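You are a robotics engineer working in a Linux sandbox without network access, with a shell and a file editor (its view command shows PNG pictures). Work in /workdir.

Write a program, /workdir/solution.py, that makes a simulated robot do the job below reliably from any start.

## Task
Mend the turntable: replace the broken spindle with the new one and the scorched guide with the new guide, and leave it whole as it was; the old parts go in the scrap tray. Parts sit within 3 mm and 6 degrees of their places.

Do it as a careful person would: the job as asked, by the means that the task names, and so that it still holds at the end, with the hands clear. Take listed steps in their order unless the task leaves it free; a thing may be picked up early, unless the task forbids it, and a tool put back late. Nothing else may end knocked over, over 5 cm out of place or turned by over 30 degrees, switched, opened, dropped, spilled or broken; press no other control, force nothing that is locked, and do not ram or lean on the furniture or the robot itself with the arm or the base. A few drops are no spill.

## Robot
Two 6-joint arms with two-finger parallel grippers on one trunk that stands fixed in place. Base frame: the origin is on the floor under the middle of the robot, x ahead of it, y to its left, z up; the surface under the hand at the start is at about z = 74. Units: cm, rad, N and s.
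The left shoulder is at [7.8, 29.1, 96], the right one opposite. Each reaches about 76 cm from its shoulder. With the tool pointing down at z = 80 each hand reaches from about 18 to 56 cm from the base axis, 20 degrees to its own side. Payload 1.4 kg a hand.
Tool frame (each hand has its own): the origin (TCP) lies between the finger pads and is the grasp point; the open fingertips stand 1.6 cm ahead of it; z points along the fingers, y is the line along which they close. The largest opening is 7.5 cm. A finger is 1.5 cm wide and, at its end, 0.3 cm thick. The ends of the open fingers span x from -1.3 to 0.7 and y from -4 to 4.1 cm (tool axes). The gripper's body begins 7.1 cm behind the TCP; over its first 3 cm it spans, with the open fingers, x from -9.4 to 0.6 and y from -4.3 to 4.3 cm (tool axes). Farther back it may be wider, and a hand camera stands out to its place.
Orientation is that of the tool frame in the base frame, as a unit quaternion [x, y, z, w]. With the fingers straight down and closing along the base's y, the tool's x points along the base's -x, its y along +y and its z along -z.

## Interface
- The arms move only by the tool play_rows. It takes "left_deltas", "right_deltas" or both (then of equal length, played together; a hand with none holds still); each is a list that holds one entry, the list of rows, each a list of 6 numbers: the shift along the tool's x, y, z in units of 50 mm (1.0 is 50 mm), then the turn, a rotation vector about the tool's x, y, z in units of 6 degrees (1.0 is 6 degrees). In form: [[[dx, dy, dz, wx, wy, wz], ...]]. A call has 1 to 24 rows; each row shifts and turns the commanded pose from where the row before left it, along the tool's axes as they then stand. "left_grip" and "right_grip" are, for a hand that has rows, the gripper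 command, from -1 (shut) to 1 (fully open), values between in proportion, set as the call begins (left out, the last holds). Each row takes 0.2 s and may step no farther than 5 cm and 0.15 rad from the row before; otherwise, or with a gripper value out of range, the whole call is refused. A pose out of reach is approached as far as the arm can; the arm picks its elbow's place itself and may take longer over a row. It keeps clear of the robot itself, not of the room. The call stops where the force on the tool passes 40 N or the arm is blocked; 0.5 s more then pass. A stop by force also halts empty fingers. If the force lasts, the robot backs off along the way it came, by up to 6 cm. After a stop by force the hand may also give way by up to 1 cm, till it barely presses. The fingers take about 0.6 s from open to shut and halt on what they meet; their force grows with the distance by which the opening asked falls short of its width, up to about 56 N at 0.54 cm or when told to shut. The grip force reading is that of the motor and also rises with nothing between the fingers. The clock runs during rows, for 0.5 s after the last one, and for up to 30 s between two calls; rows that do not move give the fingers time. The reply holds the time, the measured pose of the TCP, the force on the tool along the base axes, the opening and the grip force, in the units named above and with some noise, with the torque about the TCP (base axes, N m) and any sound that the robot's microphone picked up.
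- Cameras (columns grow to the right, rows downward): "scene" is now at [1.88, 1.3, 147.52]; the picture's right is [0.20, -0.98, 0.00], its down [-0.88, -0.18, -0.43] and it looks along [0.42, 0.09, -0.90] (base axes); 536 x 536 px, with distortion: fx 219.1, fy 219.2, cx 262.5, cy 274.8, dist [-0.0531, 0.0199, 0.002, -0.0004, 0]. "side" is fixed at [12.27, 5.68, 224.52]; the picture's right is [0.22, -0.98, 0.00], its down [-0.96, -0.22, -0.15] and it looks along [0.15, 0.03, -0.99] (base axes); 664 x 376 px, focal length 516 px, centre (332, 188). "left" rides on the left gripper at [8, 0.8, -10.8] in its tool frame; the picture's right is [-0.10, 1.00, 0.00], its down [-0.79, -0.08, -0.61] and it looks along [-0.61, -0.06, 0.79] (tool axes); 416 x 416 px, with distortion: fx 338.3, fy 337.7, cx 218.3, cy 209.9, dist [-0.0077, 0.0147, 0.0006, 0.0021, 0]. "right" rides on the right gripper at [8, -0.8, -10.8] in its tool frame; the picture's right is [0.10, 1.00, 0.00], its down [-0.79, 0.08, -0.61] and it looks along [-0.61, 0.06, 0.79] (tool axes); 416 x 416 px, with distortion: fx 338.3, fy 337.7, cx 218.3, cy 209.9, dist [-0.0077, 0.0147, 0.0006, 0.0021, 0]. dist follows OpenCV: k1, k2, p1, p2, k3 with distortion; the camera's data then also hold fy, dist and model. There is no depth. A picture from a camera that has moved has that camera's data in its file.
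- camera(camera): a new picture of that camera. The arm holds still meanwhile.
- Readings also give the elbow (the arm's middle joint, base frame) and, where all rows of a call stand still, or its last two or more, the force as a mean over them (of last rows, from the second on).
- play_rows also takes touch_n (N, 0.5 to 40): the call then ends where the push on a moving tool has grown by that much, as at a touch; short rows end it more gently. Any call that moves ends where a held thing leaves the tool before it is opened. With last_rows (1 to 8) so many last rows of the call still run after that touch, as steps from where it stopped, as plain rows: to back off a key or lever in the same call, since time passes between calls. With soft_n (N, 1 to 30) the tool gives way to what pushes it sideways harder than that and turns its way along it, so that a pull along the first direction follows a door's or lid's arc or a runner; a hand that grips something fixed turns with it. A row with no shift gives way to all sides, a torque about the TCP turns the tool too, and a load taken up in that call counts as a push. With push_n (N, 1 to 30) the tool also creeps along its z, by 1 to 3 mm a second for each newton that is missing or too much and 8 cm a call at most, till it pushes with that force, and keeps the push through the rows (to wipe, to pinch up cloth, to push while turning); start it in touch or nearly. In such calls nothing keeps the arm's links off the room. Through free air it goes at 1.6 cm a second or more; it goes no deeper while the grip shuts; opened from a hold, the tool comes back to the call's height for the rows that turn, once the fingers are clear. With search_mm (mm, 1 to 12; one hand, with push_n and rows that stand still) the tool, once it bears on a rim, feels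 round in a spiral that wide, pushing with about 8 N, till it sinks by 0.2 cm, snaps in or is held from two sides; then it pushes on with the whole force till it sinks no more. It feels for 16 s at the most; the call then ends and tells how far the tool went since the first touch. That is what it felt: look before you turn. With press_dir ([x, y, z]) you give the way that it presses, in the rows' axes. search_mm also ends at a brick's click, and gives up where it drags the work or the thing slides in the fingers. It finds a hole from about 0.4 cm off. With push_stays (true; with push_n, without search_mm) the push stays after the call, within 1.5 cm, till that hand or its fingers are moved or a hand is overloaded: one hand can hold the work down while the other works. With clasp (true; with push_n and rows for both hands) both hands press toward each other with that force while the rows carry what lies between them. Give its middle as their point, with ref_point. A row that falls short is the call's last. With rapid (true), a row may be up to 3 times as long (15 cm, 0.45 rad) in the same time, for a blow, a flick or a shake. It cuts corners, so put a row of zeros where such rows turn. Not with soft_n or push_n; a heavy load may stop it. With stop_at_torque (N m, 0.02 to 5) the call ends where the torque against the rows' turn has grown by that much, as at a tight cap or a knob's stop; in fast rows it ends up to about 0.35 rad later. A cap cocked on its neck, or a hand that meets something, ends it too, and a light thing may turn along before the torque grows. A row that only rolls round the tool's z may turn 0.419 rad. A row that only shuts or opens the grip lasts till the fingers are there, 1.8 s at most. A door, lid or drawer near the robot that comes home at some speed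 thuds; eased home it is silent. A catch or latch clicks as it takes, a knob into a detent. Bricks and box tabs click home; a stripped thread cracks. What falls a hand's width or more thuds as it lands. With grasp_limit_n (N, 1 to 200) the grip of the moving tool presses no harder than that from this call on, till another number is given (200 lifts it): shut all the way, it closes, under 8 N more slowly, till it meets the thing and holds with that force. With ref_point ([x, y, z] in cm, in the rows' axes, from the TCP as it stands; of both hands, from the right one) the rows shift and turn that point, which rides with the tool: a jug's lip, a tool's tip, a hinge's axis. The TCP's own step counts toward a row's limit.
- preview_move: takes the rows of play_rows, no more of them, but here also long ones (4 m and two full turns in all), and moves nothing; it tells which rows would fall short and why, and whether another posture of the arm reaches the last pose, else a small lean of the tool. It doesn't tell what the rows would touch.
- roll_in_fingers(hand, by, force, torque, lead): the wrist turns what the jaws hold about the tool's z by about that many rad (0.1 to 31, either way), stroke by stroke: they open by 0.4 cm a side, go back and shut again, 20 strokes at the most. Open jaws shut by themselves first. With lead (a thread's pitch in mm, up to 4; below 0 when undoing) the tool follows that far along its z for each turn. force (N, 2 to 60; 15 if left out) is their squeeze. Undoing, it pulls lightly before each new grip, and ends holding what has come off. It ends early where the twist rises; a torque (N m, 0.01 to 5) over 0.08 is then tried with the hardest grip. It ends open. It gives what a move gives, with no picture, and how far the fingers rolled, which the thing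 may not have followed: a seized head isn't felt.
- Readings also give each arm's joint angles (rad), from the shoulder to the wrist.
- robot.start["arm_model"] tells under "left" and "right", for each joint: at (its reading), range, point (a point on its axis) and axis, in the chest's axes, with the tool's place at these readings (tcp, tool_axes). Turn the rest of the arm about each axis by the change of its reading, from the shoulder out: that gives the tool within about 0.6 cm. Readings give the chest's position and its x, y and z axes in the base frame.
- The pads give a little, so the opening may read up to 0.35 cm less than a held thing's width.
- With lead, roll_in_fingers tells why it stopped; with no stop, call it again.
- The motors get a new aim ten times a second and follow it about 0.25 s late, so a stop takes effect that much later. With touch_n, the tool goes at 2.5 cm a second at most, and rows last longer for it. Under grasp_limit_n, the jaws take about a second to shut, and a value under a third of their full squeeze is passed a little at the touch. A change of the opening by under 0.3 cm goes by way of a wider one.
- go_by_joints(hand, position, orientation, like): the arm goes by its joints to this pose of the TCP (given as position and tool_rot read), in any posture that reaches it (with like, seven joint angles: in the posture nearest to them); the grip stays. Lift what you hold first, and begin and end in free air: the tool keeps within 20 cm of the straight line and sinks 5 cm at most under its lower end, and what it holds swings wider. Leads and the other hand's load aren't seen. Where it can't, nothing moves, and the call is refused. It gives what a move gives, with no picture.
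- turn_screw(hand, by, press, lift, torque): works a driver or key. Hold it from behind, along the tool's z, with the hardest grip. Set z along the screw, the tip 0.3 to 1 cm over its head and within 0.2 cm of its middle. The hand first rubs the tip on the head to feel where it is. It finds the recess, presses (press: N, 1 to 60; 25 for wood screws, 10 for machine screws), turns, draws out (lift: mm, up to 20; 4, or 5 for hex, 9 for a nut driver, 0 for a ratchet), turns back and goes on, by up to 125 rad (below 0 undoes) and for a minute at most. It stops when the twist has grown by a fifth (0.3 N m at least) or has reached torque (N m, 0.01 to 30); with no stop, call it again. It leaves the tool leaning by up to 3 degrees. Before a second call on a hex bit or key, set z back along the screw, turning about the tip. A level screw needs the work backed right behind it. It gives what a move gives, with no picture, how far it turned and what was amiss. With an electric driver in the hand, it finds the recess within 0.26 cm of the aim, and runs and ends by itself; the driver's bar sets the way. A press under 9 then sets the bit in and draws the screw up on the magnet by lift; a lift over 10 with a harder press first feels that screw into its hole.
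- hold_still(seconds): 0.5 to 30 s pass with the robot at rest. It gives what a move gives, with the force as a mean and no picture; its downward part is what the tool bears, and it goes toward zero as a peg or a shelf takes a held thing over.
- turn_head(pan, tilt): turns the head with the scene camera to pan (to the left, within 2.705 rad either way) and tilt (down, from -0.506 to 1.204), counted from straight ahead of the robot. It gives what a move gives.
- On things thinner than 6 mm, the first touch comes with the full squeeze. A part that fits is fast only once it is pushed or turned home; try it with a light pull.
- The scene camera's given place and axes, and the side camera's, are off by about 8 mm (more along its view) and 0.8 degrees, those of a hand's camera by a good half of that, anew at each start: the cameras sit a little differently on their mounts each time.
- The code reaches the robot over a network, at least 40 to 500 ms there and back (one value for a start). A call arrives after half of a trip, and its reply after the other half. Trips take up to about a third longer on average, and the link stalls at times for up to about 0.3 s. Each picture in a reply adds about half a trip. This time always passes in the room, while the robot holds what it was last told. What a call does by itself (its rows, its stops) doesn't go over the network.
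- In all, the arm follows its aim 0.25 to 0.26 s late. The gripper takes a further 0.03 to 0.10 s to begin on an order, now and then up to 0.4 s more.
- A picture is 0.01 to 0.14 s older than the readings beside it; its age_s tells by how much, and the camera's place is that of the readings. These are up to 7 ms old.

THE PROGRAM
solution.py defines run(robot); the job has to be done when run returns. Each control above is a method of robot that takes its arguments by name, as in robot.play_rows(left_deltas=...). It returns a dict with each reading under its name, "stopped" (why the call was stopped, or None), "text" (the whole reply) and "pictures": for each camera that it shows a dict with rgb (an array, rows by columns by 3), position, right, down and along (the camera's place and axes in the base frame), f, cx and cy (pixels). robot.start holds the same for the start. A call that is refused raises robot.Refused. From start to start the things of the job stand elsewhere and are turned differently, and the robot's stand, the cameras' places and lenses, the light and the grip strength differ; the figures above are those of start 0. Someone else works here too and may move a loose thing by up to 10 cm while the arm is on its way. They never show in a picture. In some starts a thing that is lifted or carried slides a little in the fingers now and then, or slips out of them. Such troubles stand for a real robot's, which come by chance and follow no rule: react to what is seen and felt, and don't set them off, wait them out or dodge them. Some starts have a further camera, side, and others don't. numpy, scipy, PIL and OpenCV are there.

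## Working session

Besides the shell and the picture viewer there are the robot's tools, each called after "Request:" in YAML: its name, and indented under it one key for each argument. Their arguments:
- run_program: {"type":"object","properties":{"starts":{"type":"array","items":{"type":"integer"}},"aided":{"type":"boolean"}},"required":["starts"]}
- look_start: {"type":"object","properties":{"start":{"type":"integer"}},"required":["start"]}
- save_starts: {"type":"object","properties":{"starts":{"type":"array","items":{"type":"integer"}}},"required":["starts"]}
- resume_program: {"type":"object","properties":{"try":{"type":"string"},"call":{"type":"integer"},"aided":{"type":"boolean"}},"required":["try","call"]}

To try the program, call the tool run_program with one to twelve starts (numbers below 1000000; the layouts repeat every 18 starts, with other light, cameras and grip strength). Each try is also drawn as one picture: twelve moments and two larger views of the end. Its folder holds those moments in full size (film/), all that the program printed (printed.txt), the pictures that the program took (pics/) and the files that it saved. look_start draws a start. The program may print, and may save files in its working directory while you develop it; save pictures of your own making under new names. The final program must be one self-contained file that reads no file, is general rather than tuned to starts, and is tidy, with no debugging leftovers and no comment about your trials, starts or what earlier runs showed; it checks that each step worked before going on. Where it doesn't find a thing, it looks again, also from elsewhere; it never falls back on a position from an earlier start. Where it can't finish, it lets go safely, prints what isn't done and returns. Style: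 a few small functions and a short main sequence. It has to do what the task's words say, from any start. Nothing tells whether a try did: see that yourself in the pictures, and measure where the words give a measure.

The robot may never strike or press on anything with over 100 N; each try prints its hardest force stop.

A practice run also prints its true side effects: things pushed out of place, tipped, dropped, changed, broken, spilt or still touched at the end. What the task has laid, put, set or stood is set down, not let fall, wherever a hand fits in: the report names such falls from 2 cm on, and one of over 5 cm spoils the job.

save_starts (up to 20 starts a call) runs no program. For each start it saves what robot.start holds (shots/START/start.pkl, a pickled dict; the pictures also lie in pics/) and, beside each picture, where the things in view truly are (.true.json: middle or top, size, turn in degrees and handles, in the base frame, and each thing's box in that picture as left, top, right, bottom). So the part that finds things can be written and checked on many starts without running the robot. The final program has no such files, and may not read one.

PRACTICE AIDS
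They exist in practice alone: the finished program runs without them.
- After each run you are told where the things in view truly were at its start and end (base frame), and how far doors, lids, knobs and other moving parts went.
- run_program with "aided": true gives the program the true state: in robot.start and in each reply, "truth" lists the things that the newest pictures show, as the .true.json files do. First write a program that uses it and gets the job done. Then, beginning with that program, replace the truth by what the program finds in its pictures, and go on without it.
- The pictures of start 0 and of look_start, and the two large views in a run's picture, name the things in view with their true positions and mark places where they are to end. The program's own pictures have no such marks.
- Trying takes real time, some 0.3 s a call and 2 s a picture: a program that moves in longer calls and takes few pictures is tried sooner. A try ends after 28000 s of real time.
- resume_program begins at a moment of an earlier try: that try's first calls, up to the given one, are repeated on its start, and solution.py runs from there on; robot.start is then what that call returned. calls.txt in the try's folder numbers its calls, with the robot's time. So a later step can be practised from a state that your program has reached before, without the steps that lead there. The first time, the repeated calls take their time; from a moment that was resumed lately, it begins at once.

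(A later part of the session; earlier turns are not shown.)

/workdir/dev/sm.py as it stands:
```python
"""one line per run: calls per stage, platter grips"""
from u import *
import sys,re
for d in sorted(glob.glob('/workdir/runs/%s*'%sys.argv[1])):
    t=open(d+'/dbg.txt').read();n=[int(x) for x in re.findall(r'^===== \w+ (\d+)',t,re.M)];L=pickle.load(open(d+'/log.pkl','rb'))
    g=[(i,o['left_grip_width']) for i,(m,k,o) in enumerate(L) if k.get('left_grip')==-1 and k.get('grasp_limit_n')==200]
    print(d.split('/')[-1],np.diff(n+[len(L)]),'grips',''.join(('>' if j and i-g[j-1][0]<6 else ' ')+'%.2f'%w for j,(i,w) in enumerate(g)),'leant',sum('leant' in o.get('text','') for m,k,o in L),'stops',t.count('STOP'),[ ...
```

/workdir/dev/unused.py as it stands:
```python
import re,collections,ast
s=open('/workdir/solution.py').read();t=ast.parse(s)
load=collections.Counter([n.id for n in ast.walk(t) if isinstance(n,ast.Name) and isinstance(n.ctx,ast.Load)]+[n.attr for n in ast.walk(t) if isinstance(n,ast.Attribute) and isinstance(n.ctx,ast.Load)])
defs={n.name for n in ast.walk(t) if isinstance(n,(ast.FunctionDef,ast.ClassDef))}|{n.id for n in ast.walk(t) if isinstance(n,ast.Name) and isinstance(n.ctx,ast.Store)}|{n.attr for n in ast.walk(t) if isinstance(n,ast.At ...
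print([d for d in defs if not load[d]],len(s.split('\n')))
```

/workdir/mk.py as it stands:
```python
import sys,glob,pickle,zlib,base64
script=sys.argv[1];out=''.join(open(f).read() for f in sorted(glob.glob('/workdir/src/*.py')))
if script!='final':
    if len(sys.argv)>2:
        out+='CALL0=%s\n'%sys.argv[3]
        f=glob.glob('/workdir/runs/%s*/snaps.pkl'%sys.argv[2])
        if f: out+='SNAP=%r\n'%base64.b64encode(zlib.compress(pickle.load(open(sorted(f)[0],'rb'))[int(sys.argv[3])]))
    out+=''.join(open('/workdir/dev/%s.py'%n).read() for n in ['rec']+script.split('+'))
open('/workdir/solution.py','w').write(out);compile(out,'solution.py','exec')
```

Request:
run_program:
  starts: [162,163,164,165,166,168,169,170,171,173,174,175]
  aided: true

```text
start 162: the program ran to its end; ended at 520 s after 285 calls; force stops 0; side effects: none; picture: runs/062_start162/film.png
truly, at the start (base frame, cm): new guide middle [32.1, 41.1, 74.7], turned -68.0 degrees; glass platter middle [38.0, 8.0, 81.1], turned -90.0 degrees; new spindle middle [25.0, -9.6, 75.4], turned 23.0 degrees; scrap top [44.5, -24.0, 74.4], turned -90.0 degrees; drilled block middle [26.5, -17.0, 74.8], turned -90.0 degrees; first new guide wheel middle [35.2, 33.7, 74.7], turned to 0.0 degrees (shut 0.0, open 360.0); scrap tray middle [44.5, -24.0, 75.5], turned -90.0 degrees; leaflet middle [70.8, 14.5, 87.3], turned -103.0 degrees
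truly, at the end (base frame, cm): new guide middle [37.9, 8.0, 79.2], turned -40.0 degrees; glass platter middle [37.9, 8.0, 81.1], turned -90.0 degrees; new spindle middle [38.0, 7.8, 79.0], turned -89.0 degrees; broken spindle middle [45.1, -24.6, 75.8], turned -92.0 degrees; scorched guide middle [44.6, -23.7, 75.1], turned -46.0 degrees; scrap top [44.5, -24.0, 74.4], turned -90.0 degrees; third scorched guide wheel middle [36.8, -25.7, 75.1], turned to -23.7 degrees (shut 0.0, open 360.0); first scorched guide wheel middle [50.2, -29.4, 75.1], turned to 19.6 degrees (shut 0.0, open 360.0); scrap tray middle [44.5, -24.0, 75.5], turned -90.0 degrees; drilled block middle [26.5, -17.0, 74.8], turned -90.0 degrees; second scorched guide wheel middle [46.7, -16.0, 75.1], turned to 106.1 degrees (shut 0.0, open 360.0)
truly, parts that move: first new guide wheel turns from 0 (shut) to 360 (open) degrees: 0 at the start, 0 to 0.9 on the way, 0.9 at the end; third new guide wheel turns from 0 (shut) to 360 (open) degrees: -0 at the start, -0 to 3 on the way, 3 at the end; second new guide wheel turns from 0 (shut) to 360 (open) degrees: -0 at the start, -1 to -0 on the way, -1 at the end; third scorched guide wheel turns from 0 (shut) to 360 (open) degrees: -23.3 at the start, -24.2 to -23.2 on the way, -23.7 at the end; first scorched guide wheel turns from 0 (shut) to 360 (open) degrees: 6.8 at the start, 6.8 to 19.6 on the way, 19.6 at the end; second scorched guide wheel turns from 0 (shut) to 360 (open) degrees: 6.2 at the start, 6.2 to 108.1 on the way, 106.1 at the end

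start 163: the program ran to its end; ended at 598 s after 334 calls; force stops 0; side effects: none; picture: runs/062_start163/film.png
truly, at the start (base frame, cm): new guide middle [35.4, 44.6, 74.7], turned -94.0 degrees; glass platter middle [38.0, 13.0, 81.1], turned -90.0 degrees; new spindle middle [25.9, -21.1, 75.4], turned -16.0 degrees; scrap top [44.5, -19.0, 74.4], turned -90.0 degrees; drilled block middle [26.5, -12.0, 74.8], turned -90.0 degrees; first new guide wheel middle [34.8, 36.7, 74.7], turned to -0.0 degrees (shut 0.0, open 360.0); scrap tray middle [44.5, -19.0, 75.5], turned -90.0 degrees
truly, at the end (base frame, cm): new guide middle [37.9, 13.0, 79.2], turned -40.0 degrees; glass platter middle [37.9, 13.0, 81.1], turned -92.0 degrees; broken spindle middle [45.0, -19.0, 75.8], turned -89.0 degrees; scorched guide middle [44.6, -19.0, 75.1], turned -45.0 degrees; scrap top [44.5, -19.0, 74.4], turned -90.0 degrees; third scorched guide wheel middle [36.9, -21.0, 75.1], turned to -20.6 degrees (shut 0.0, open 360.0); first scorched guide wheel middle [50.2, -24.6, 75.1], turned to -75.5 degrees (shut 0.0, open 360.0); scrap tray middle [44.5, -19.0, 75.5], turned -90.0 degrees; drilled block middle [26.5, -12.0, 74.8], turned -90.0 degrees; second scorched guide wheel middle [46.6, -11.2, 75.1], turned to -26.1 degrees (shut 0.0, open 360.0)
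truly, parts that move: first new guide wheel turns from 0 (shut) to 360 (open) degrees: -0 at the start, -0 to 1.5 on the way, 1.5 at the end; third new guide wheel turns from 0 (shut) to 360 (open) degrees: -0 at the start, -1.4 to -0 on the way, -1.4 at the end; second new guide wheel turns from 0 (shut) to 360 (open) degrees: -0 at the start, -0 to 1.7 on the way, 1.6 at the end; third scorched guide wheel turns from 0 (shut) to 360 (open) degrees: -21.7 at the start, -23.1 to -20.4 on the way, -20.6 at the end; second scorched guide wheel turns from 0 (shut) to 360 (open) degrees: 2.2 at the start, -26.1 to 2.2 on the way, -26.1 at the end; first scorched guide wheel turns from 0 (shut) to 360 (open) degrees: 3.8 at the start, -82.7 to 3.8 on the way, -75.5 at the end

start 164: the program ran to its end; ended at 557 s after 298 calls; force stops 0; side effects: none; picture: runs/062_start164/film.png
truly, at the start (base frame, cm): new guide middle [41.9, 36.5, 74.7], turned -67.0 degrees; glass platter middle [48.0, 3.0, 81.1], turned -90.0 degrees; new spindle middle [34.4, -19.8, 75.4], turned -156.0 degrees; scrap top [54.5, -29.0, 74.4], turned -90.0 degrees; drilled block middle [38.1, -22.5, 74.8], turned -89.0 degrees; first new guide wheel middle [45.0, 29.1, 74.7], turned to 0.0 degrees (shut 0.0, open 360.0); scrap tray middle [54.5, -29.0, 75.5], turned -90.0 degrees
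truly, at the end (base frame, cm): new guide middle [48.0, 3.1, 79.2], turned -40.0 degrees; glass platter middle [48.1, 3.0, 81.1], turned -90.0 degrees; new spindle middle [48.0, 2.8, 79.0], turned -90.0 degrees; broken spindle middle [55.1, -28.9, 75.8], turned -89.0 degrees; scorched guide middle [54.6, -28.9, 75.1], turned -45.0 degrees; scrap top [54.5, -29.0, 74.4], turned -90.0 degrees; third scorched guide wheel middle [46.9, -31.0, 75.1], turned to 4.9 degrees (shut 0.0, open 360.0); drilled block middle [38.1, -22.5, 74.8], turned -89.0 degrees; scrap tray middle [54.5, -29.0, 75.5], turned -90.0 degrees; first scorched guide wheel middle [60.2, -34.6, 75.1], turned to 1.4 degrees (shut 0.0, open 360.0); second scorched guide wheel middle [56.7, -21.2, 75.1], turned to 0.9 degrees (shut 0.0, open 360.0)
truly, parts that move: first new guide wheel turns from 0 (shut) to 360 (open) degrees: 0 at the start, 0 to 0 on the way, 0 at the end; third new guide wheel turns from 0 (shut) to 360 (open) degrees: -0 at the start, -0.5 to -0 on the way, -0.5 at the end; second new guide wheel turns from 0 (shut) to 360 (open) degrees: -0 at the start, -0.6 to -0 on the way, -0.5 at the end; third scorched guide wheel turns from 0 (shut) to 360 (open) degrees: 6.6 at the start, 4.5 to 6.6 on the way, 4.9 at the end; first scorched guide wheel turns from 0 (shut) to 360 (open) degrees: -0.7 at the start, -0.7 to 1.4 on the way, 1.4 at the end; second scorched guide wheel turns from 0 (shut) to 360 (open) degrees: 12.4 at the start, 0.9 to 12.4 on the way, 0.9 at the end

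start 165: the program ran to its end; ended at 582 s after 324 calls; force stops 0; side effects: none; picture: runs/062_start165/film.png
truly, at the start (base frame, cm): new guide middle [42.5, 36.9, 74.7], turned -68.0 degrees; glass platter middle [43.0, 3.0, 81.1], turned -90.0 degrees; new spindle middle [28.1, -14.2, 75.4], turned -11.0 degrees; scrap top [49.5, -29.0, 74.4], turned -90.0 degrees; drilled block middle [31.5, -22.0, 74.8], turned -90.0 degrees; first new guide wheel middle [45.5, 29.4, 74.7], turned to -0.0 degrees (shut 0.0, open 360.0); scrap tray middle [49.5, -29.0, 75.5], turned -90.0 degrees
truly, at the end (base frame, cm): new guide middle [42.9, 3.1, 79.2], turned -39.0 degrees; glass platter middle [43.0, 3.0, 81.1], turned -90.0 degrees; new spindle middle [43.0, 2.8, 79.0], turned -90.0 degrees; broken spindle middle [50.4, -29.5, 75.8], turned -92.0 degrees; scorched guide middle [49.9, -28.8, 75.1], turned -46.0 degrees; scrap top [49.5, -29.0, 74.4], turned -90.0 degrees; third scorched guide wheel middle [42.2, -30.7, 75.1], turned to 33.8 degrees (shut 0.0, open 360.0); drilled block middle [31.5, -22.0, 74.8], turned -90.0 degrees; scrap tray middle [49.5, -29.0, 75.5], turned -90.0 degrees; first scorched guide wheel middle [55.5, -34.6, 75.1], turned to 33.4 degrees (shut 0.0, open 360.0)
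truly, parts that move: first new guide wheel turns from 0 (shut) to 360 (open) degrees: -0 at the start, -0.3 to 0.3 on the way, 0.3 at the end; third new guide wheel turns from 0 (shut) to 360 (open) degrees: -0 at the start, -0 to 2.2 on the way, 2.2 at the end; second new guide wheel turns from 0 (shut) to 360 (open) degrees: -0 at the start, -0.3 to -0 on the way, -0.3 at the end; third scorched guide wheel turns from 0 (shut) to 360 (open) degrees: 8.2 at the start, 8.2 to 33.8 on the way, 33.8 at the end; first scorched guide wheel turns from 0 (shut) to 360 (open) degrees: -6 at the start, -6 to 33.4 on the way, 33.4 at the end; second scorched guide wheel turns from 0 (shut) to 360 (open) degrees: -15.7 at the start, -15.7 to 52.2 on the way, 52.2 at the end

start 166: the program ran to its end; ended at 589 s after 336 calls; force stops 0; side effects: none; picture: runs/062_start166/film.png
truly, at the start (base frame, cm): new guide middle [52.1, 22.5, 74.7], turned -71.0 degrees; glass platter middle [48.0, -7.0, 81.1], turned -90.0 degrees; new spindle middle [31.6, -26.2, 75.4], turned -121.0 degrees; scrap top [54.5, -39.0, 74.4], turned -90.0 degrees; drilled block middle [36.5, -32.0, 74.8], turned -90.0 degrees; third new guide wheel middle [44.2, 24.1, 74.7], turned to -0.0 degrees (shut 0.0, open 360.0); scrap tray middle [54.5, -39.0, 75.5], turned -90.0 degrees; first new guide wheel middle [54.6, 14.9, 74.7], turned to -0.0 degrees (shut 0.0, open 360.0)
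truly, at the end (base frame, cm): new guide middle [48.0, -7.2, 79.2], turned -40.0 degrees; glass platter middle [48.0, -7.1, 81.1], turned -89.0 degrees; new spindle middle [48.0, -7.2, 79.0], turned -90.0 degrees; broken spindle middle [55.7, -39.1, 75.8], turned -92.0 degrees; scorched guide middle [55.0, -38.8, 75.1], turned -45.0 degrees; scrap top [54.5, -39.0, 74.4], turned -90.0 degrees; drilled block middle [36.5, -32.0, 74.8], turned -90.0 degrees; third scorched guide wheel middle [47.3, -40.8, 75.1], turned to 7.6 degrees (shut 0.0, open 360.0); scrap tray middle [54.5, -39.0, 75.5], turned -90.0 degrees; second scorched guide wheel middle [57.2, -31.0, 75.1], turned to -12.2 degrees (shut 0.0, open 360.0); first scorched guide wheel middle [60.7, -44.5, 75.1], turned to 4.6 degrees (shut 0.0, open 360.0)
truly, parts that move: third new guide wheel turns from 0 (shut) to 360 (open) degrees: -0 at the start, -2.4 to -0 on the way, -2.4 at the end; first new guide wheel turns from 0 (shut) to 360 (open) degrees: -0 at the start, -0 to 1.8 on the way, 1.8 at the end; second new guide wheel turns from 0 (shut) to 360 (open) degrees: -0 at the start, -4.5 to -0 on the way, -4.3 at the end; third scorched guide wheel turns from 0 (shut) to 360 (open) degrees: 9.8 at the start, 7.6 to 9.8 on the way, 7.6 at the end; second scorched guide wheel turns from 0 (shut) to 360 (open) degrees: -15.4 at the start, -15.4 to -12.2 on the way, -12.2 at the end; first scorched guide wheel turns from 0 (shut) to 360 (open) degrees: 4.6 at the start, 4.6 to 4.6 on the way, 4.6 at the end

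start 168: the program ran to its end; ended at 734 s after 344 calls; force stops 0; side effects: none; picture: runs/062_start168/film.png
truly, at the start (base frame, cm): new guide middle [44.3, 31.7, 74.7], turned -80.0 degrees; glass platter middle [43.0, -2.0, 81.1], turned -90.0 degrees; new spindle middle [24.8, -23.4, 75.4], turned 97.0 degrees; scrap top [49.5, -34.0, 74.4], turned -90.0 degrees; drilled block middle [31.5, -27.0, 74.8], turned -90.0 degrees; scrap tray middle [49.5, -34.0, 75.5], turned -90.0 degrees
truly, at the end (base frame, cm): new guide middle [43.0, -2.0, 79.2], turned -41.0 degrees; glass platter middle [43.1, -2.0, 81.1], turned -90.0 degrees; new spindle middle [43.0, -2.2, 79.0], turned -90.0 degrees; broken spindle middle [50.7, -34.4, 75.8], turned -91.0 degrees; scorched guide middle [50.0, -33.9, 75.1], turned -45.0 degrees; scrap top [49.5, -34.0, 74.4], turned -90.0 degrees; third scorched guide wheel middle [42.3, -36.0, 75.1], turned to -72.0 degrees (shut 0.0, open 360.0); drilled block middle [31.5, -27.0, 74.8], turned -90.0 degrees; scrap tray middle [49.5, -34.0, 75.5], turned -90.0 degrees; first scorched guide wheel middle [55.7, -39.6, 75.1], turned to 33.6 degrees (shut 0.0, open 360.0); second scorched guide wheel middle [52.1, -26.2, 75.1], turned to 19.9 degrees (shut 0.0, open 360.0)
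truly, parts that move: third new guide wheel turns from 0 (shut) to 360 (open) degrees: -0 at the start, -0 to 1 on the way, 1 at the end; first new guide wheel turns from 0 (shut) to 360 (open) degrees: 0 at the start, 0 to 2 on the way, 2 at the end; second new guide wheel turns from 0 (shut) to 360 (open) degrees: -0 at the start, -2.2 to -0 on the way, -2.2 at the end; third scorched guide wheel turns from 0 (shut) to 360 (open) degrees: -72.3 at the start, -72.3 to -72 on the way, -72 at the end; first scorched guide wheel turns from 0 (shut) to 360 (open) degrees: 22 at the start, 22 to 33.6 on the way, 33.6 at the end; second scorched guide wheel turns from 0 (shut) to 360 (open) degrees: 20.8 at the start, 19.4 to 20.8 on the way, 19.9 at the end
glass platter: it is not between the fingers; trying again

start 169: the program ran to its end; ended at 600 s after 286 calls; force stops 0; side effects: none; picture: runs/062_start169/film.png
truly, at the start (base frame, cm): new guide middle [43.3, 41.2, 74.7], turned -71.0 degrees; glass platter middle [43.0, 13.0, 81.1], turned -90.0 degrees; new spindle middle [33.7, -23.4, 75.4], turned 0.0 degrees; scrap top [49.5, -19.0, 74.4], turned -90.0 degrees; drilled block middle [31.5, -12.0, 74.8], turned -90.0 degrees; first new guide wheel middle [45.9, 33.7, 74.7], turned to -0.0 degrees (shut 0.0, open 360.0); third new guide wheel middle [35.4, 42.8, 74.7], turned to -0.0 degrees (shut 0.0, open 360.0); scrap tray middle [49.5, -19.0, 75.5], turned -90.0 degrees; second new guide wheel middle [48.5, 47.3, 74.7], turned to -0.0 degrees (shut 0.0, open 360.0)
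truly, at the end (base frame, cm): new guide middle [43.0, 13.0, 79.2], turned -41.0 degrees; glass platter middle [42.9, 12.9, 81.1], turned -89.0 degrees; new spindle middle [43.0, 12.8, 79.0], turned -90.0 degrees; broken spindle middle [50.3, -18.7, 75.8], turned -90.0 degrees; scorched guide middle [50.1, -19.0, 75.1], turned -45.0 degrees; scrap top [49.5, -19.0, 74.4], turned -90.0 degrees; third scorched guide wheel middle [42.4, -21.0, 75.1], turned to -9.7 degrees (shut 0.0, open 360.0); scrap tray middle [49.5, -19.0, 75.5], turned -90.0 degrees; first scorched guide wheel middle [55.7, -24.7, 75.1], turned to 9.2 degrees (shut 0.0, open 360.0); drilled block middle [31.5, -12.0, 74.8], turned -90.0 degrees; second scorched guide wheel middle [52.3, -11.3, 75.1], turned to 14.2 degrees (shut 0.0, open 360.0)
truly, parts that move: first new guide wheel turns from 0 (shut) to 360 (open) degrees: -0 at the start, -0 to 3.3 on the way, 3.3 at the end; third new guide wheel turns from 0 (shut) to 360 (open) degrees: -0 at the start, -0 to 1.1 on the way, 1.1 at the end; second new guide wheel turns from 0 (shut) to 360 (open) degrees: -0 at the start, -2.1 to -0 on the way, -2 at the end; third scorched guide wheel turns from 0 (shut) to 360 (open) degrees: -8.6 at the start, -9.7 to -8.6 on the way, -9.7 at the end; first scorched guide wheel turns from 0 (shut) to 360 (open) degrees: 6.1 at the start, 6.1 to 9.2 on the way, 9.2 at the end; second scorched guide wheel turns from 0 (shut) to 360 (open) degrees: 8.5 at the start, 8.5 to 14.2 on the way, 14.2 at the end

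start 170: the program ran to its end; ended at 732 s after 342 calls; force stops 0; side effects: none; picture: runs/062_start170/film.png
truly, at the start (base frame, cm): new guide middle [44.6, 26.1, 74.7], turned -39.0 degrees; glass platter middle [38.0, -7.0, 81.1], turned -90.0 degrees; new spindle middle [25.4, -26.6, 75.4], turned -170.0 degrees; scrap top [44.5, -39.0, 74.4], turned -90.0 degrees; drilled block middle [26.5, -32.0, 74.8], turned -90.0 degrees; scrap tray middle [44.5, -39.0, 75.5], turned -90.0 degrees; third new guide wheel middle [37.2, 23.2, 74.7], turned to -0.0 degrees (shut 0.0, open 360.0)
truly, at the end (base frame, cm): new guide middle [37.9, -7.0, 79.2], turned -40.0 degrees; glass platter middle [37.8, -7.0, 81.1], turned -91.0 degrees; new spindle middle [38.0, -7.2, 79.1], turned -91.0 degrees; broken spindle middle [45.8, -39.5, 75.8], turned -93.0 degrees; scorched guide middle [45.2, -39.0, 75.1], turned -45.0 degrees; scrap top [44.5, -39.0, 74.4], turned -90.0 degrees; third scorched guide wheel middle [37.5, -41.0, 75.1], turned to 3.1 degrees (shut 0.0, open 360.0); drilled block middle [26.5, -32.0, 74.8], turned -90.0 degrees; scrap tray middle [44.5, -39.0, 75.5], turned -90.0 degrees; second scorched guide wheel middle [47.3, -31.3, 75.1], turned to -1.7 degrees (shut 0.0, open 360.0); first scorched guide wheel middle [50.8, -44.7, 75.1], turned to 1.2 degrees (shut 0.0, open 360.0)
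truly, parts that move: third new guide wheel turns from 0 (shut) to 360 (open) degrees: -0 at the start, -0 to 1.1 on the way, 1.1 at the end; first new guide wheel turns from 0 (shut) to 360 (open) degrees: 0 at the start, 0 to 0.9 on the way, 0.9 at the end; second new guide wheel turns from 0 (shut) to 360 (open) degrees: -0 at the start, -7.7 to -0 on the way, -7.6 at the end; third scorched guide wheel turns from 0 (shut) to 360 (open) degrees: 0 at the start, 0 to 3.1 on the way, 3.1 at the end; first scorched guide wheel turns from 0 (shut) to 360 (open) degrees: 1.1 at the start, 1.1 to 1.2 on the way, 1.2 at the end; second scorched guide wheel turns from 0 (shut) to 360 (open) degrees: -8.9 at the start, -11.1 to -1.7 on the way, -1.7 at the end
glass platter: it sags in the fingers; trying again

start 171: the program ran to its end; ended at 564 s after 290 calls; force stops 0; side effects: none; picture: runs/062_start171/film.png
truly, at the start (base frame, cm): new guide middle [44.1, 22.2, 74.7], turned -64.0 degrees; glass platter middle [43.0, -7.0, 81.1], turned -90.0 degrees; new spindle middle [31.1, -40.5, 75.4], turned -85.0 degrees; scrap top [49.5, -39.0, 74.4], turned -90.0 degrees; drilled block middle [31.5, -32.0, 74.8], turned -90.0 degrees; third new guide wheel middle [36.1, 22.7, 74.7], turned to -0.0 degrees (shut 0.0, open 360.0); scrap tray middle [49.5, -39.0, 75.5], turned -90.0 degrees; first new guide wheel middle [47.6, 15.0, 74.7], turned to -0.0 degrees (shut 0.0, open 360.0); second new guide wheel middle [48.6, 28.8, 74.7], turned to -0.0 degrees (shut 0.0, open 360.0)
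truly, at the end (base frame, cm): new guide middle [42.8, -7.0, 79.2], turned -41.0 degrees; glass platter middle [43.0, -7.0, 81.1], turned -89.0 degrees; new spindle middle [43.0, -7.2, 79.0], turned -90.0 degrees; broken spindle middle [50.5, -39.4, 75.8], turned -92.0 degrees; scorched guide middle [50.1, -39.0, 75.1], turned -45.0 degrees; scrap top [49.5, -39.0, 74.4], turned -90.0 degrees; third scorched guide wheel middle [42.4, -41.0, 75.1], turned to -1.6 degrees (shut 0.0, open 360.0); drilled block middle [31.5, -32.0, 74.8], turned -90.0 degrees; scrap tray middle [49.5, -39.0, 75.5], turned -90.0 degrees; second scorched guide wheel middle [52.2, -31.3, 75.1], turned to -10.2 degrees (shut 0.0, open 360.0)
truly, parts that move: third new guide wheel turns from 0 (shut) to 360 (open) degrees: -0 at the start, -0 to 1.7 on the way, 1.7 at the end; first new guide wheel turns from 0 (shut) to 360 (open) degrees: -0 at the start, -1 to 3.6 on the way, 3.6 at the end; second new guide wheel turns from 0 (shut) to 360 (open) degrees: -0 at the start, -6.2 to -0 on the way, -6.2 at the end; second scorched guide wheel turns from 0 (shut) to 360 (open) degrees: -7.7 at the start, -10.2 to -7.6 on the way, -10.2 at the end; first scorched guide wheel turns from 0 (shut) to 360 (open) degrees: 2.8 at the start, 2.8 to 3.6 on the way, 3.6 at the end; third scorched guide wheel turns from 0 (shut) to 360 (open) degrees: -2 at the start, -2 to -1.6 on the way, -1.6 at the end

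start 173: the program ran to its end; ended at 550 s after 300 calls; force stops 0; side effects: none; picture: runs/062_start173/film.png
truly, at the start (base frame, cm): new guide middle [34.9, 40.6, 74.7], turned -69.0 degrees; glass platter middle [43.0, 8.0, 81.1], turned -90.0 degrees; new spindle middle [30.0, -24.4, 75.4], turned 149.0 degrees; scorched guide middle [43.0, 8.0, 79.2], turned -40.0 degrees; scrap top [49.5, -24.0, 74.4], turned -90.0 degrees; drilled block middle [33.0, -22.5, 74.8], turned -101.0 degrees; first new guide wheel middle [37.8, 33.2, 74.7], turned to 0.0 degrees (shut 0.0, open 360.0); scrap tray middle [49.5, -24.0, 75.5], turned -90.0 degrees
truly, at the end (base frame, cm): new guide middle [43.0, 7.9, 79.2], turned -40.0 degrees; glass platter middle [43.1, 7.8, 81.1], turned -89.0 degrees; new spindle middle [43.0, 7.8, 79.0], turned -90.0 degrees; broken spindle middle [50.4, -23.8, 75.8], turned -89.0 degrees; scorched guide middle [50.0, -23.8, 75.1], turned -45.0 degrees; scrap top [49.5, -24.0, 74.4], turned -90.0 degrees; third scorched guide wheel middle [42.3, -25.9, 75.1], turned to -39.0 degrees (shut 0.0, open 360.0); drilled block middle [33.0, -22.5, 74.8], turned -101.0 degrees; scrap tray middle [49.5, -24.0, 75.5], turned -90.0 degrees; first scorched guide wheel middle [55.6, -29.5, 75.1], turned to 2.1 degrees (shut 0.0, open 360.0); second scorched guide wheel middle [52.1, -16.1, 75.1], turned to 7.6 degrees (shut 0.0, open 360.0)
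truly, parts that move: first new guide wheel turns from 0 (shut) to 360 (open) degrees: 0 at the start, -0.3 to 1.7 on the way, 1.7 at the end; third new guide wheel turns from 0 (shut) to 360 (open) degrees: -0 at the start, -0 to 2.4 on the way, 2.3 at the end; second new guide wheel turns from 0 (shut) to 360 (open) degrees: -0 at the start, -1.7 to -0 on the way, 0 at the end; third scorched guide wheel turns from 0 (shut) to 360 (open) degrees: -37.5 at the start, -39 to -37.5 on the way, -39 at the end; first scorched guide wheel turns from 0 (shut) to 360 (open) degrees: 3 at the start, 2.1 to 3.2 on the way, 2.1 at the end; second scorched guide wheel turns from 0 (shut) to 360 (open) degrees: 11.6 at the start, 7.6 to 11.6 on the way, 7.6 at the end

start 174: the program ran to its end; ended at 528 s after 282 calls; force stops 0; side effects: none; picture: runs/062_start174/film.png
truly, at the start (base frame, cm): new guide middle [41.6, 25.2, 74.7], turned -82.0 degrees; glass platter middle [48.0, -7.0, 81.1], turned -90.0 degrees; new spindle middle [29.2, -25.8, 75.4], turned -58.0 degrees; scrap top [54.5, -39.0, 74.4], turned -90.0 degrees; drilled block middle [36.5, -32.0, 74.8], turned -90.0 degrees; first new guide wheel middle [42.8, 17.3, 74.7], turned to 0.0 degrees (shut 0.0, open 360.0); scrap tray middle [54.5, -39.0, 75.5], turned -90.0 degrees
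truly, at the end (base frame, cm): new guide middle [47.9, -7.0, 79.2], turned -40.0 degrees; glass platter middle [48.0, -7.2, 81.1], turned -92.0 degrees; new spindle middle [48.0, -7.2, 79.0], turned -90.0 degrees; broken spindle middle [55.3, -39.0, 75.8], turned -92.0 degrees; scorched guide middle [55.2, -38.6, 75.1], turned -44.0 degrees; scrap top [54.5, -39.0, 74.4], turned -90.0 degrees; drilled block middle [36.5, -32.0, 74.8], turned -90.0 degrees; third scorched guide wheel middle [47.5, -40.8, 75.1], turned to -48.1 degrees (shut 0.0, open 360.0); scrap tray middle [54.5, -39.0, 75.5], turned -90.0 degrees; second scorched guide wheel middle [57.1, -30.8, 75.1], turned to -0.4 degrees (shut 0.0, open 360.0); first scorched guide wheel middle [61.0, -44.1, 75.1], turned to 1.1 degrees (shut 0.0, open 360.0)
truly, parts that move: first new guide wheel turns from 0 (shut) to 360 (open) degrees: 0 at the start, -2.7 to 0 on the way, -0.6 at the end; second new guide wheel turns from 0 (shut) to 360 (open) degrees: -0 at the start, -3 to -0 on the way, -2.8 at the end; third new guide wheel turns from 0 (shut) to 360 (open) degrees: -0 at the start, -0 to 1.7 on the way, 1.7 at the end; third scorched guide wheel turns from 0 (shut) to 360 (open) degrees: -49 at the start, -49 to -48.1 on the way, -48.1 at the end; second scorched guide wheel turns from 0 (shut) to 360 (open) degrees: -4.5 at the start, -7.6 to -0.4 on the way, -0.4 at the end; first scorched guide wheel turns from 0 (shut) to 360 (open) degrees: 0.5 at the start, 0.5 to 1.1 on the way, 1.1 at the end

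start 175: the program ran to its end; ended at 611 s after 297 calls; force stops 0; side effects: none; picture: runs/062_start175/film.png
truly, at the start (base frame, cm): new guide middle [42.5, 39.4, 74.7], turned -57.0 degrees; glass platter middle [43.0, 8.0, 81.1], turned -90.0 degrees; new spindle middle [26.0, -16.7, 75.4], turned 6.0 degrees; scorched guide middle [43.0, 8.0, 79.2], turned -40.0 degrees; scrap top [49.5, -24.0, 74.4], turned -90.0 degrees; drilled block middle [31.5, -17.0, 74.8], turned -90.0 degrees; scrap tray middle [49.5, -24.0, 75.5], turned -90.0 degrees; third new guide wheel middle [34.5, 39.0, 74.7], turned to -0.0 degrees (shut 0.0, open 360.0); first new guide wheel middle [46.9, 32.8, 74.7], turned to 0.0 degrees (shut 0.0, open 360.0)
truly, at the end (base frame, cm): new guide middle [43.0, 8.0, 79.2], turned -40.0 degrees; glass platter middle [42.9, 7.9, 81.1], turned -90.0 degrees; new spindle middle [43.0, 7.8, 79.0], turned -90.0 degrees; broken spindle middle [50.8, -24.3, 75.8], turned -89.0 degrees; scorched guide middle [50.2, -23.9, 75.1], turned -45.0 degrees; scrap top [49.5, -24.0, 74.4], turned -90.0 degrees; third scorched guide wheel middle [42.5, -26.0, 75.1], turned to -13.2 degrees (shut 0.0, open 360.0); drilled block middle [31.5, -17.0, 74.8], turned -90.0 degrees; scrap tray middle [49.5, -24.0, 75.5], turned -90.0 degrees; first scorched guide wheel middle [55.9, -29.5, 75.1], turned to -2.9 degrees (shut 0.0, open 360.0); second scorched guide wheel middle [52.2, -16.1, 75.1], turned to -6.0 degrees (shut 0.0, open 360.0)
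truly, parts that move: third new guide wheel turns from 0 (shut) to 360 (open) degrees: -0 at the start, -0 to 1 on the way, 1 at the end; first new guide wheel turns from 0 (shut) to 360 (open) degrees: 0 at the start, 0 to 1.5 on the way, 1.5 at the end; second new guide wheel turns from 0 (shut) to 360 (open) degrees: -0 at the start, -2.2 to -0 on the way, -2 at the end; third scorched guide wheel turns from 0 (shut) to 360 (open) degrees: -14.9 at the start, -14.9 to -13.1 on the way, -13.2 at the end; first scorched guide wheel turns from 0 (shut) to 360 (open) degrees: -4.1 at the start, -4.9 to -2.7 on the way, -2.9 at the end; second scorched guide wheel turns from 0 (shut) to 360 (open) degrees: 1.2 at the start, -6 to 1.2 on the way, -6 at the end
```

```bash
cd /workdir && (cd dev && python sm.py 062) && python mk.py final && awk 'length>120' solution.py && python dev/unused.py; grep -n "truth\|open(\|pickle\|dprint" solution.py; wc -l solution.py
```

```text
062_start162 [44 40  3 69 76 41 11  2] grips  0.40>0.42>0.88>0.65 0.53 leant 0 stops 0 ['pop', 'snap']
062_start163 [ 42  28   3 114  77  58  11   2] grips  0.48 0.42>0.56 leant 0 stops 0 ['pop', 'snap']
062_start164 [40 41  3 75 82 45 11  2] grips  0.43>0.91>0.82>0.43 0.55 leant 0 stops 0 ['pop', 'snap']
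062_start165 [39 33  3 70 80 87 11  2] grips  0.90>0.42 0.57 0.48 leant 0 stops 0 ['pop', 'snap']
062_start166 [39 35  3 70 81 95 12  2] grips  1.04>0.47 0.49 0.51 leant 0 stops 0 ['pop', 'snap']
062_start168 [40 85  3 78 81 45 11  2] grips  0.46>0.41>0.43>0.41>1.00 0.41>0.41>0.46>0.49 0.49 leant 0 stops 0 ['pop', 'snap']
062_start169 [40 26  3 75 78 52 11  2] grips  0.55 0.42>0.48 leant 0 stops 0 ['pop', 'snap']
062_start170 [ 40  30   3  70  84 102  12   2] grips  0.49 0.57 0.84>0.76>0.42 0.68 leant 0 stops 0 ['pop', 'snap']
062_start171 [40 28  3 77 79 51 11  2] grips  0.53 0.53 leant 0 stops 0 ['pop', 'snap']
062_start173 [40 35  3 65 83 62 11  2] grips  0.40>0.47 0.40>0.50 leant 0 stops 0 ['pop', 'snap']
062_start174 [39 32  3 70 82 43 12  2] grips  0.42>0.51 0.69 leant 0 stops 0 ['pop', 'snap']
062_start175 [41 33  3 69 80 58 12  2] grips  0.44>0.52 0.57 leant 0 stops 0 ['pop', 'snap']
['run', '_'] 1860
1859 solution.py
```

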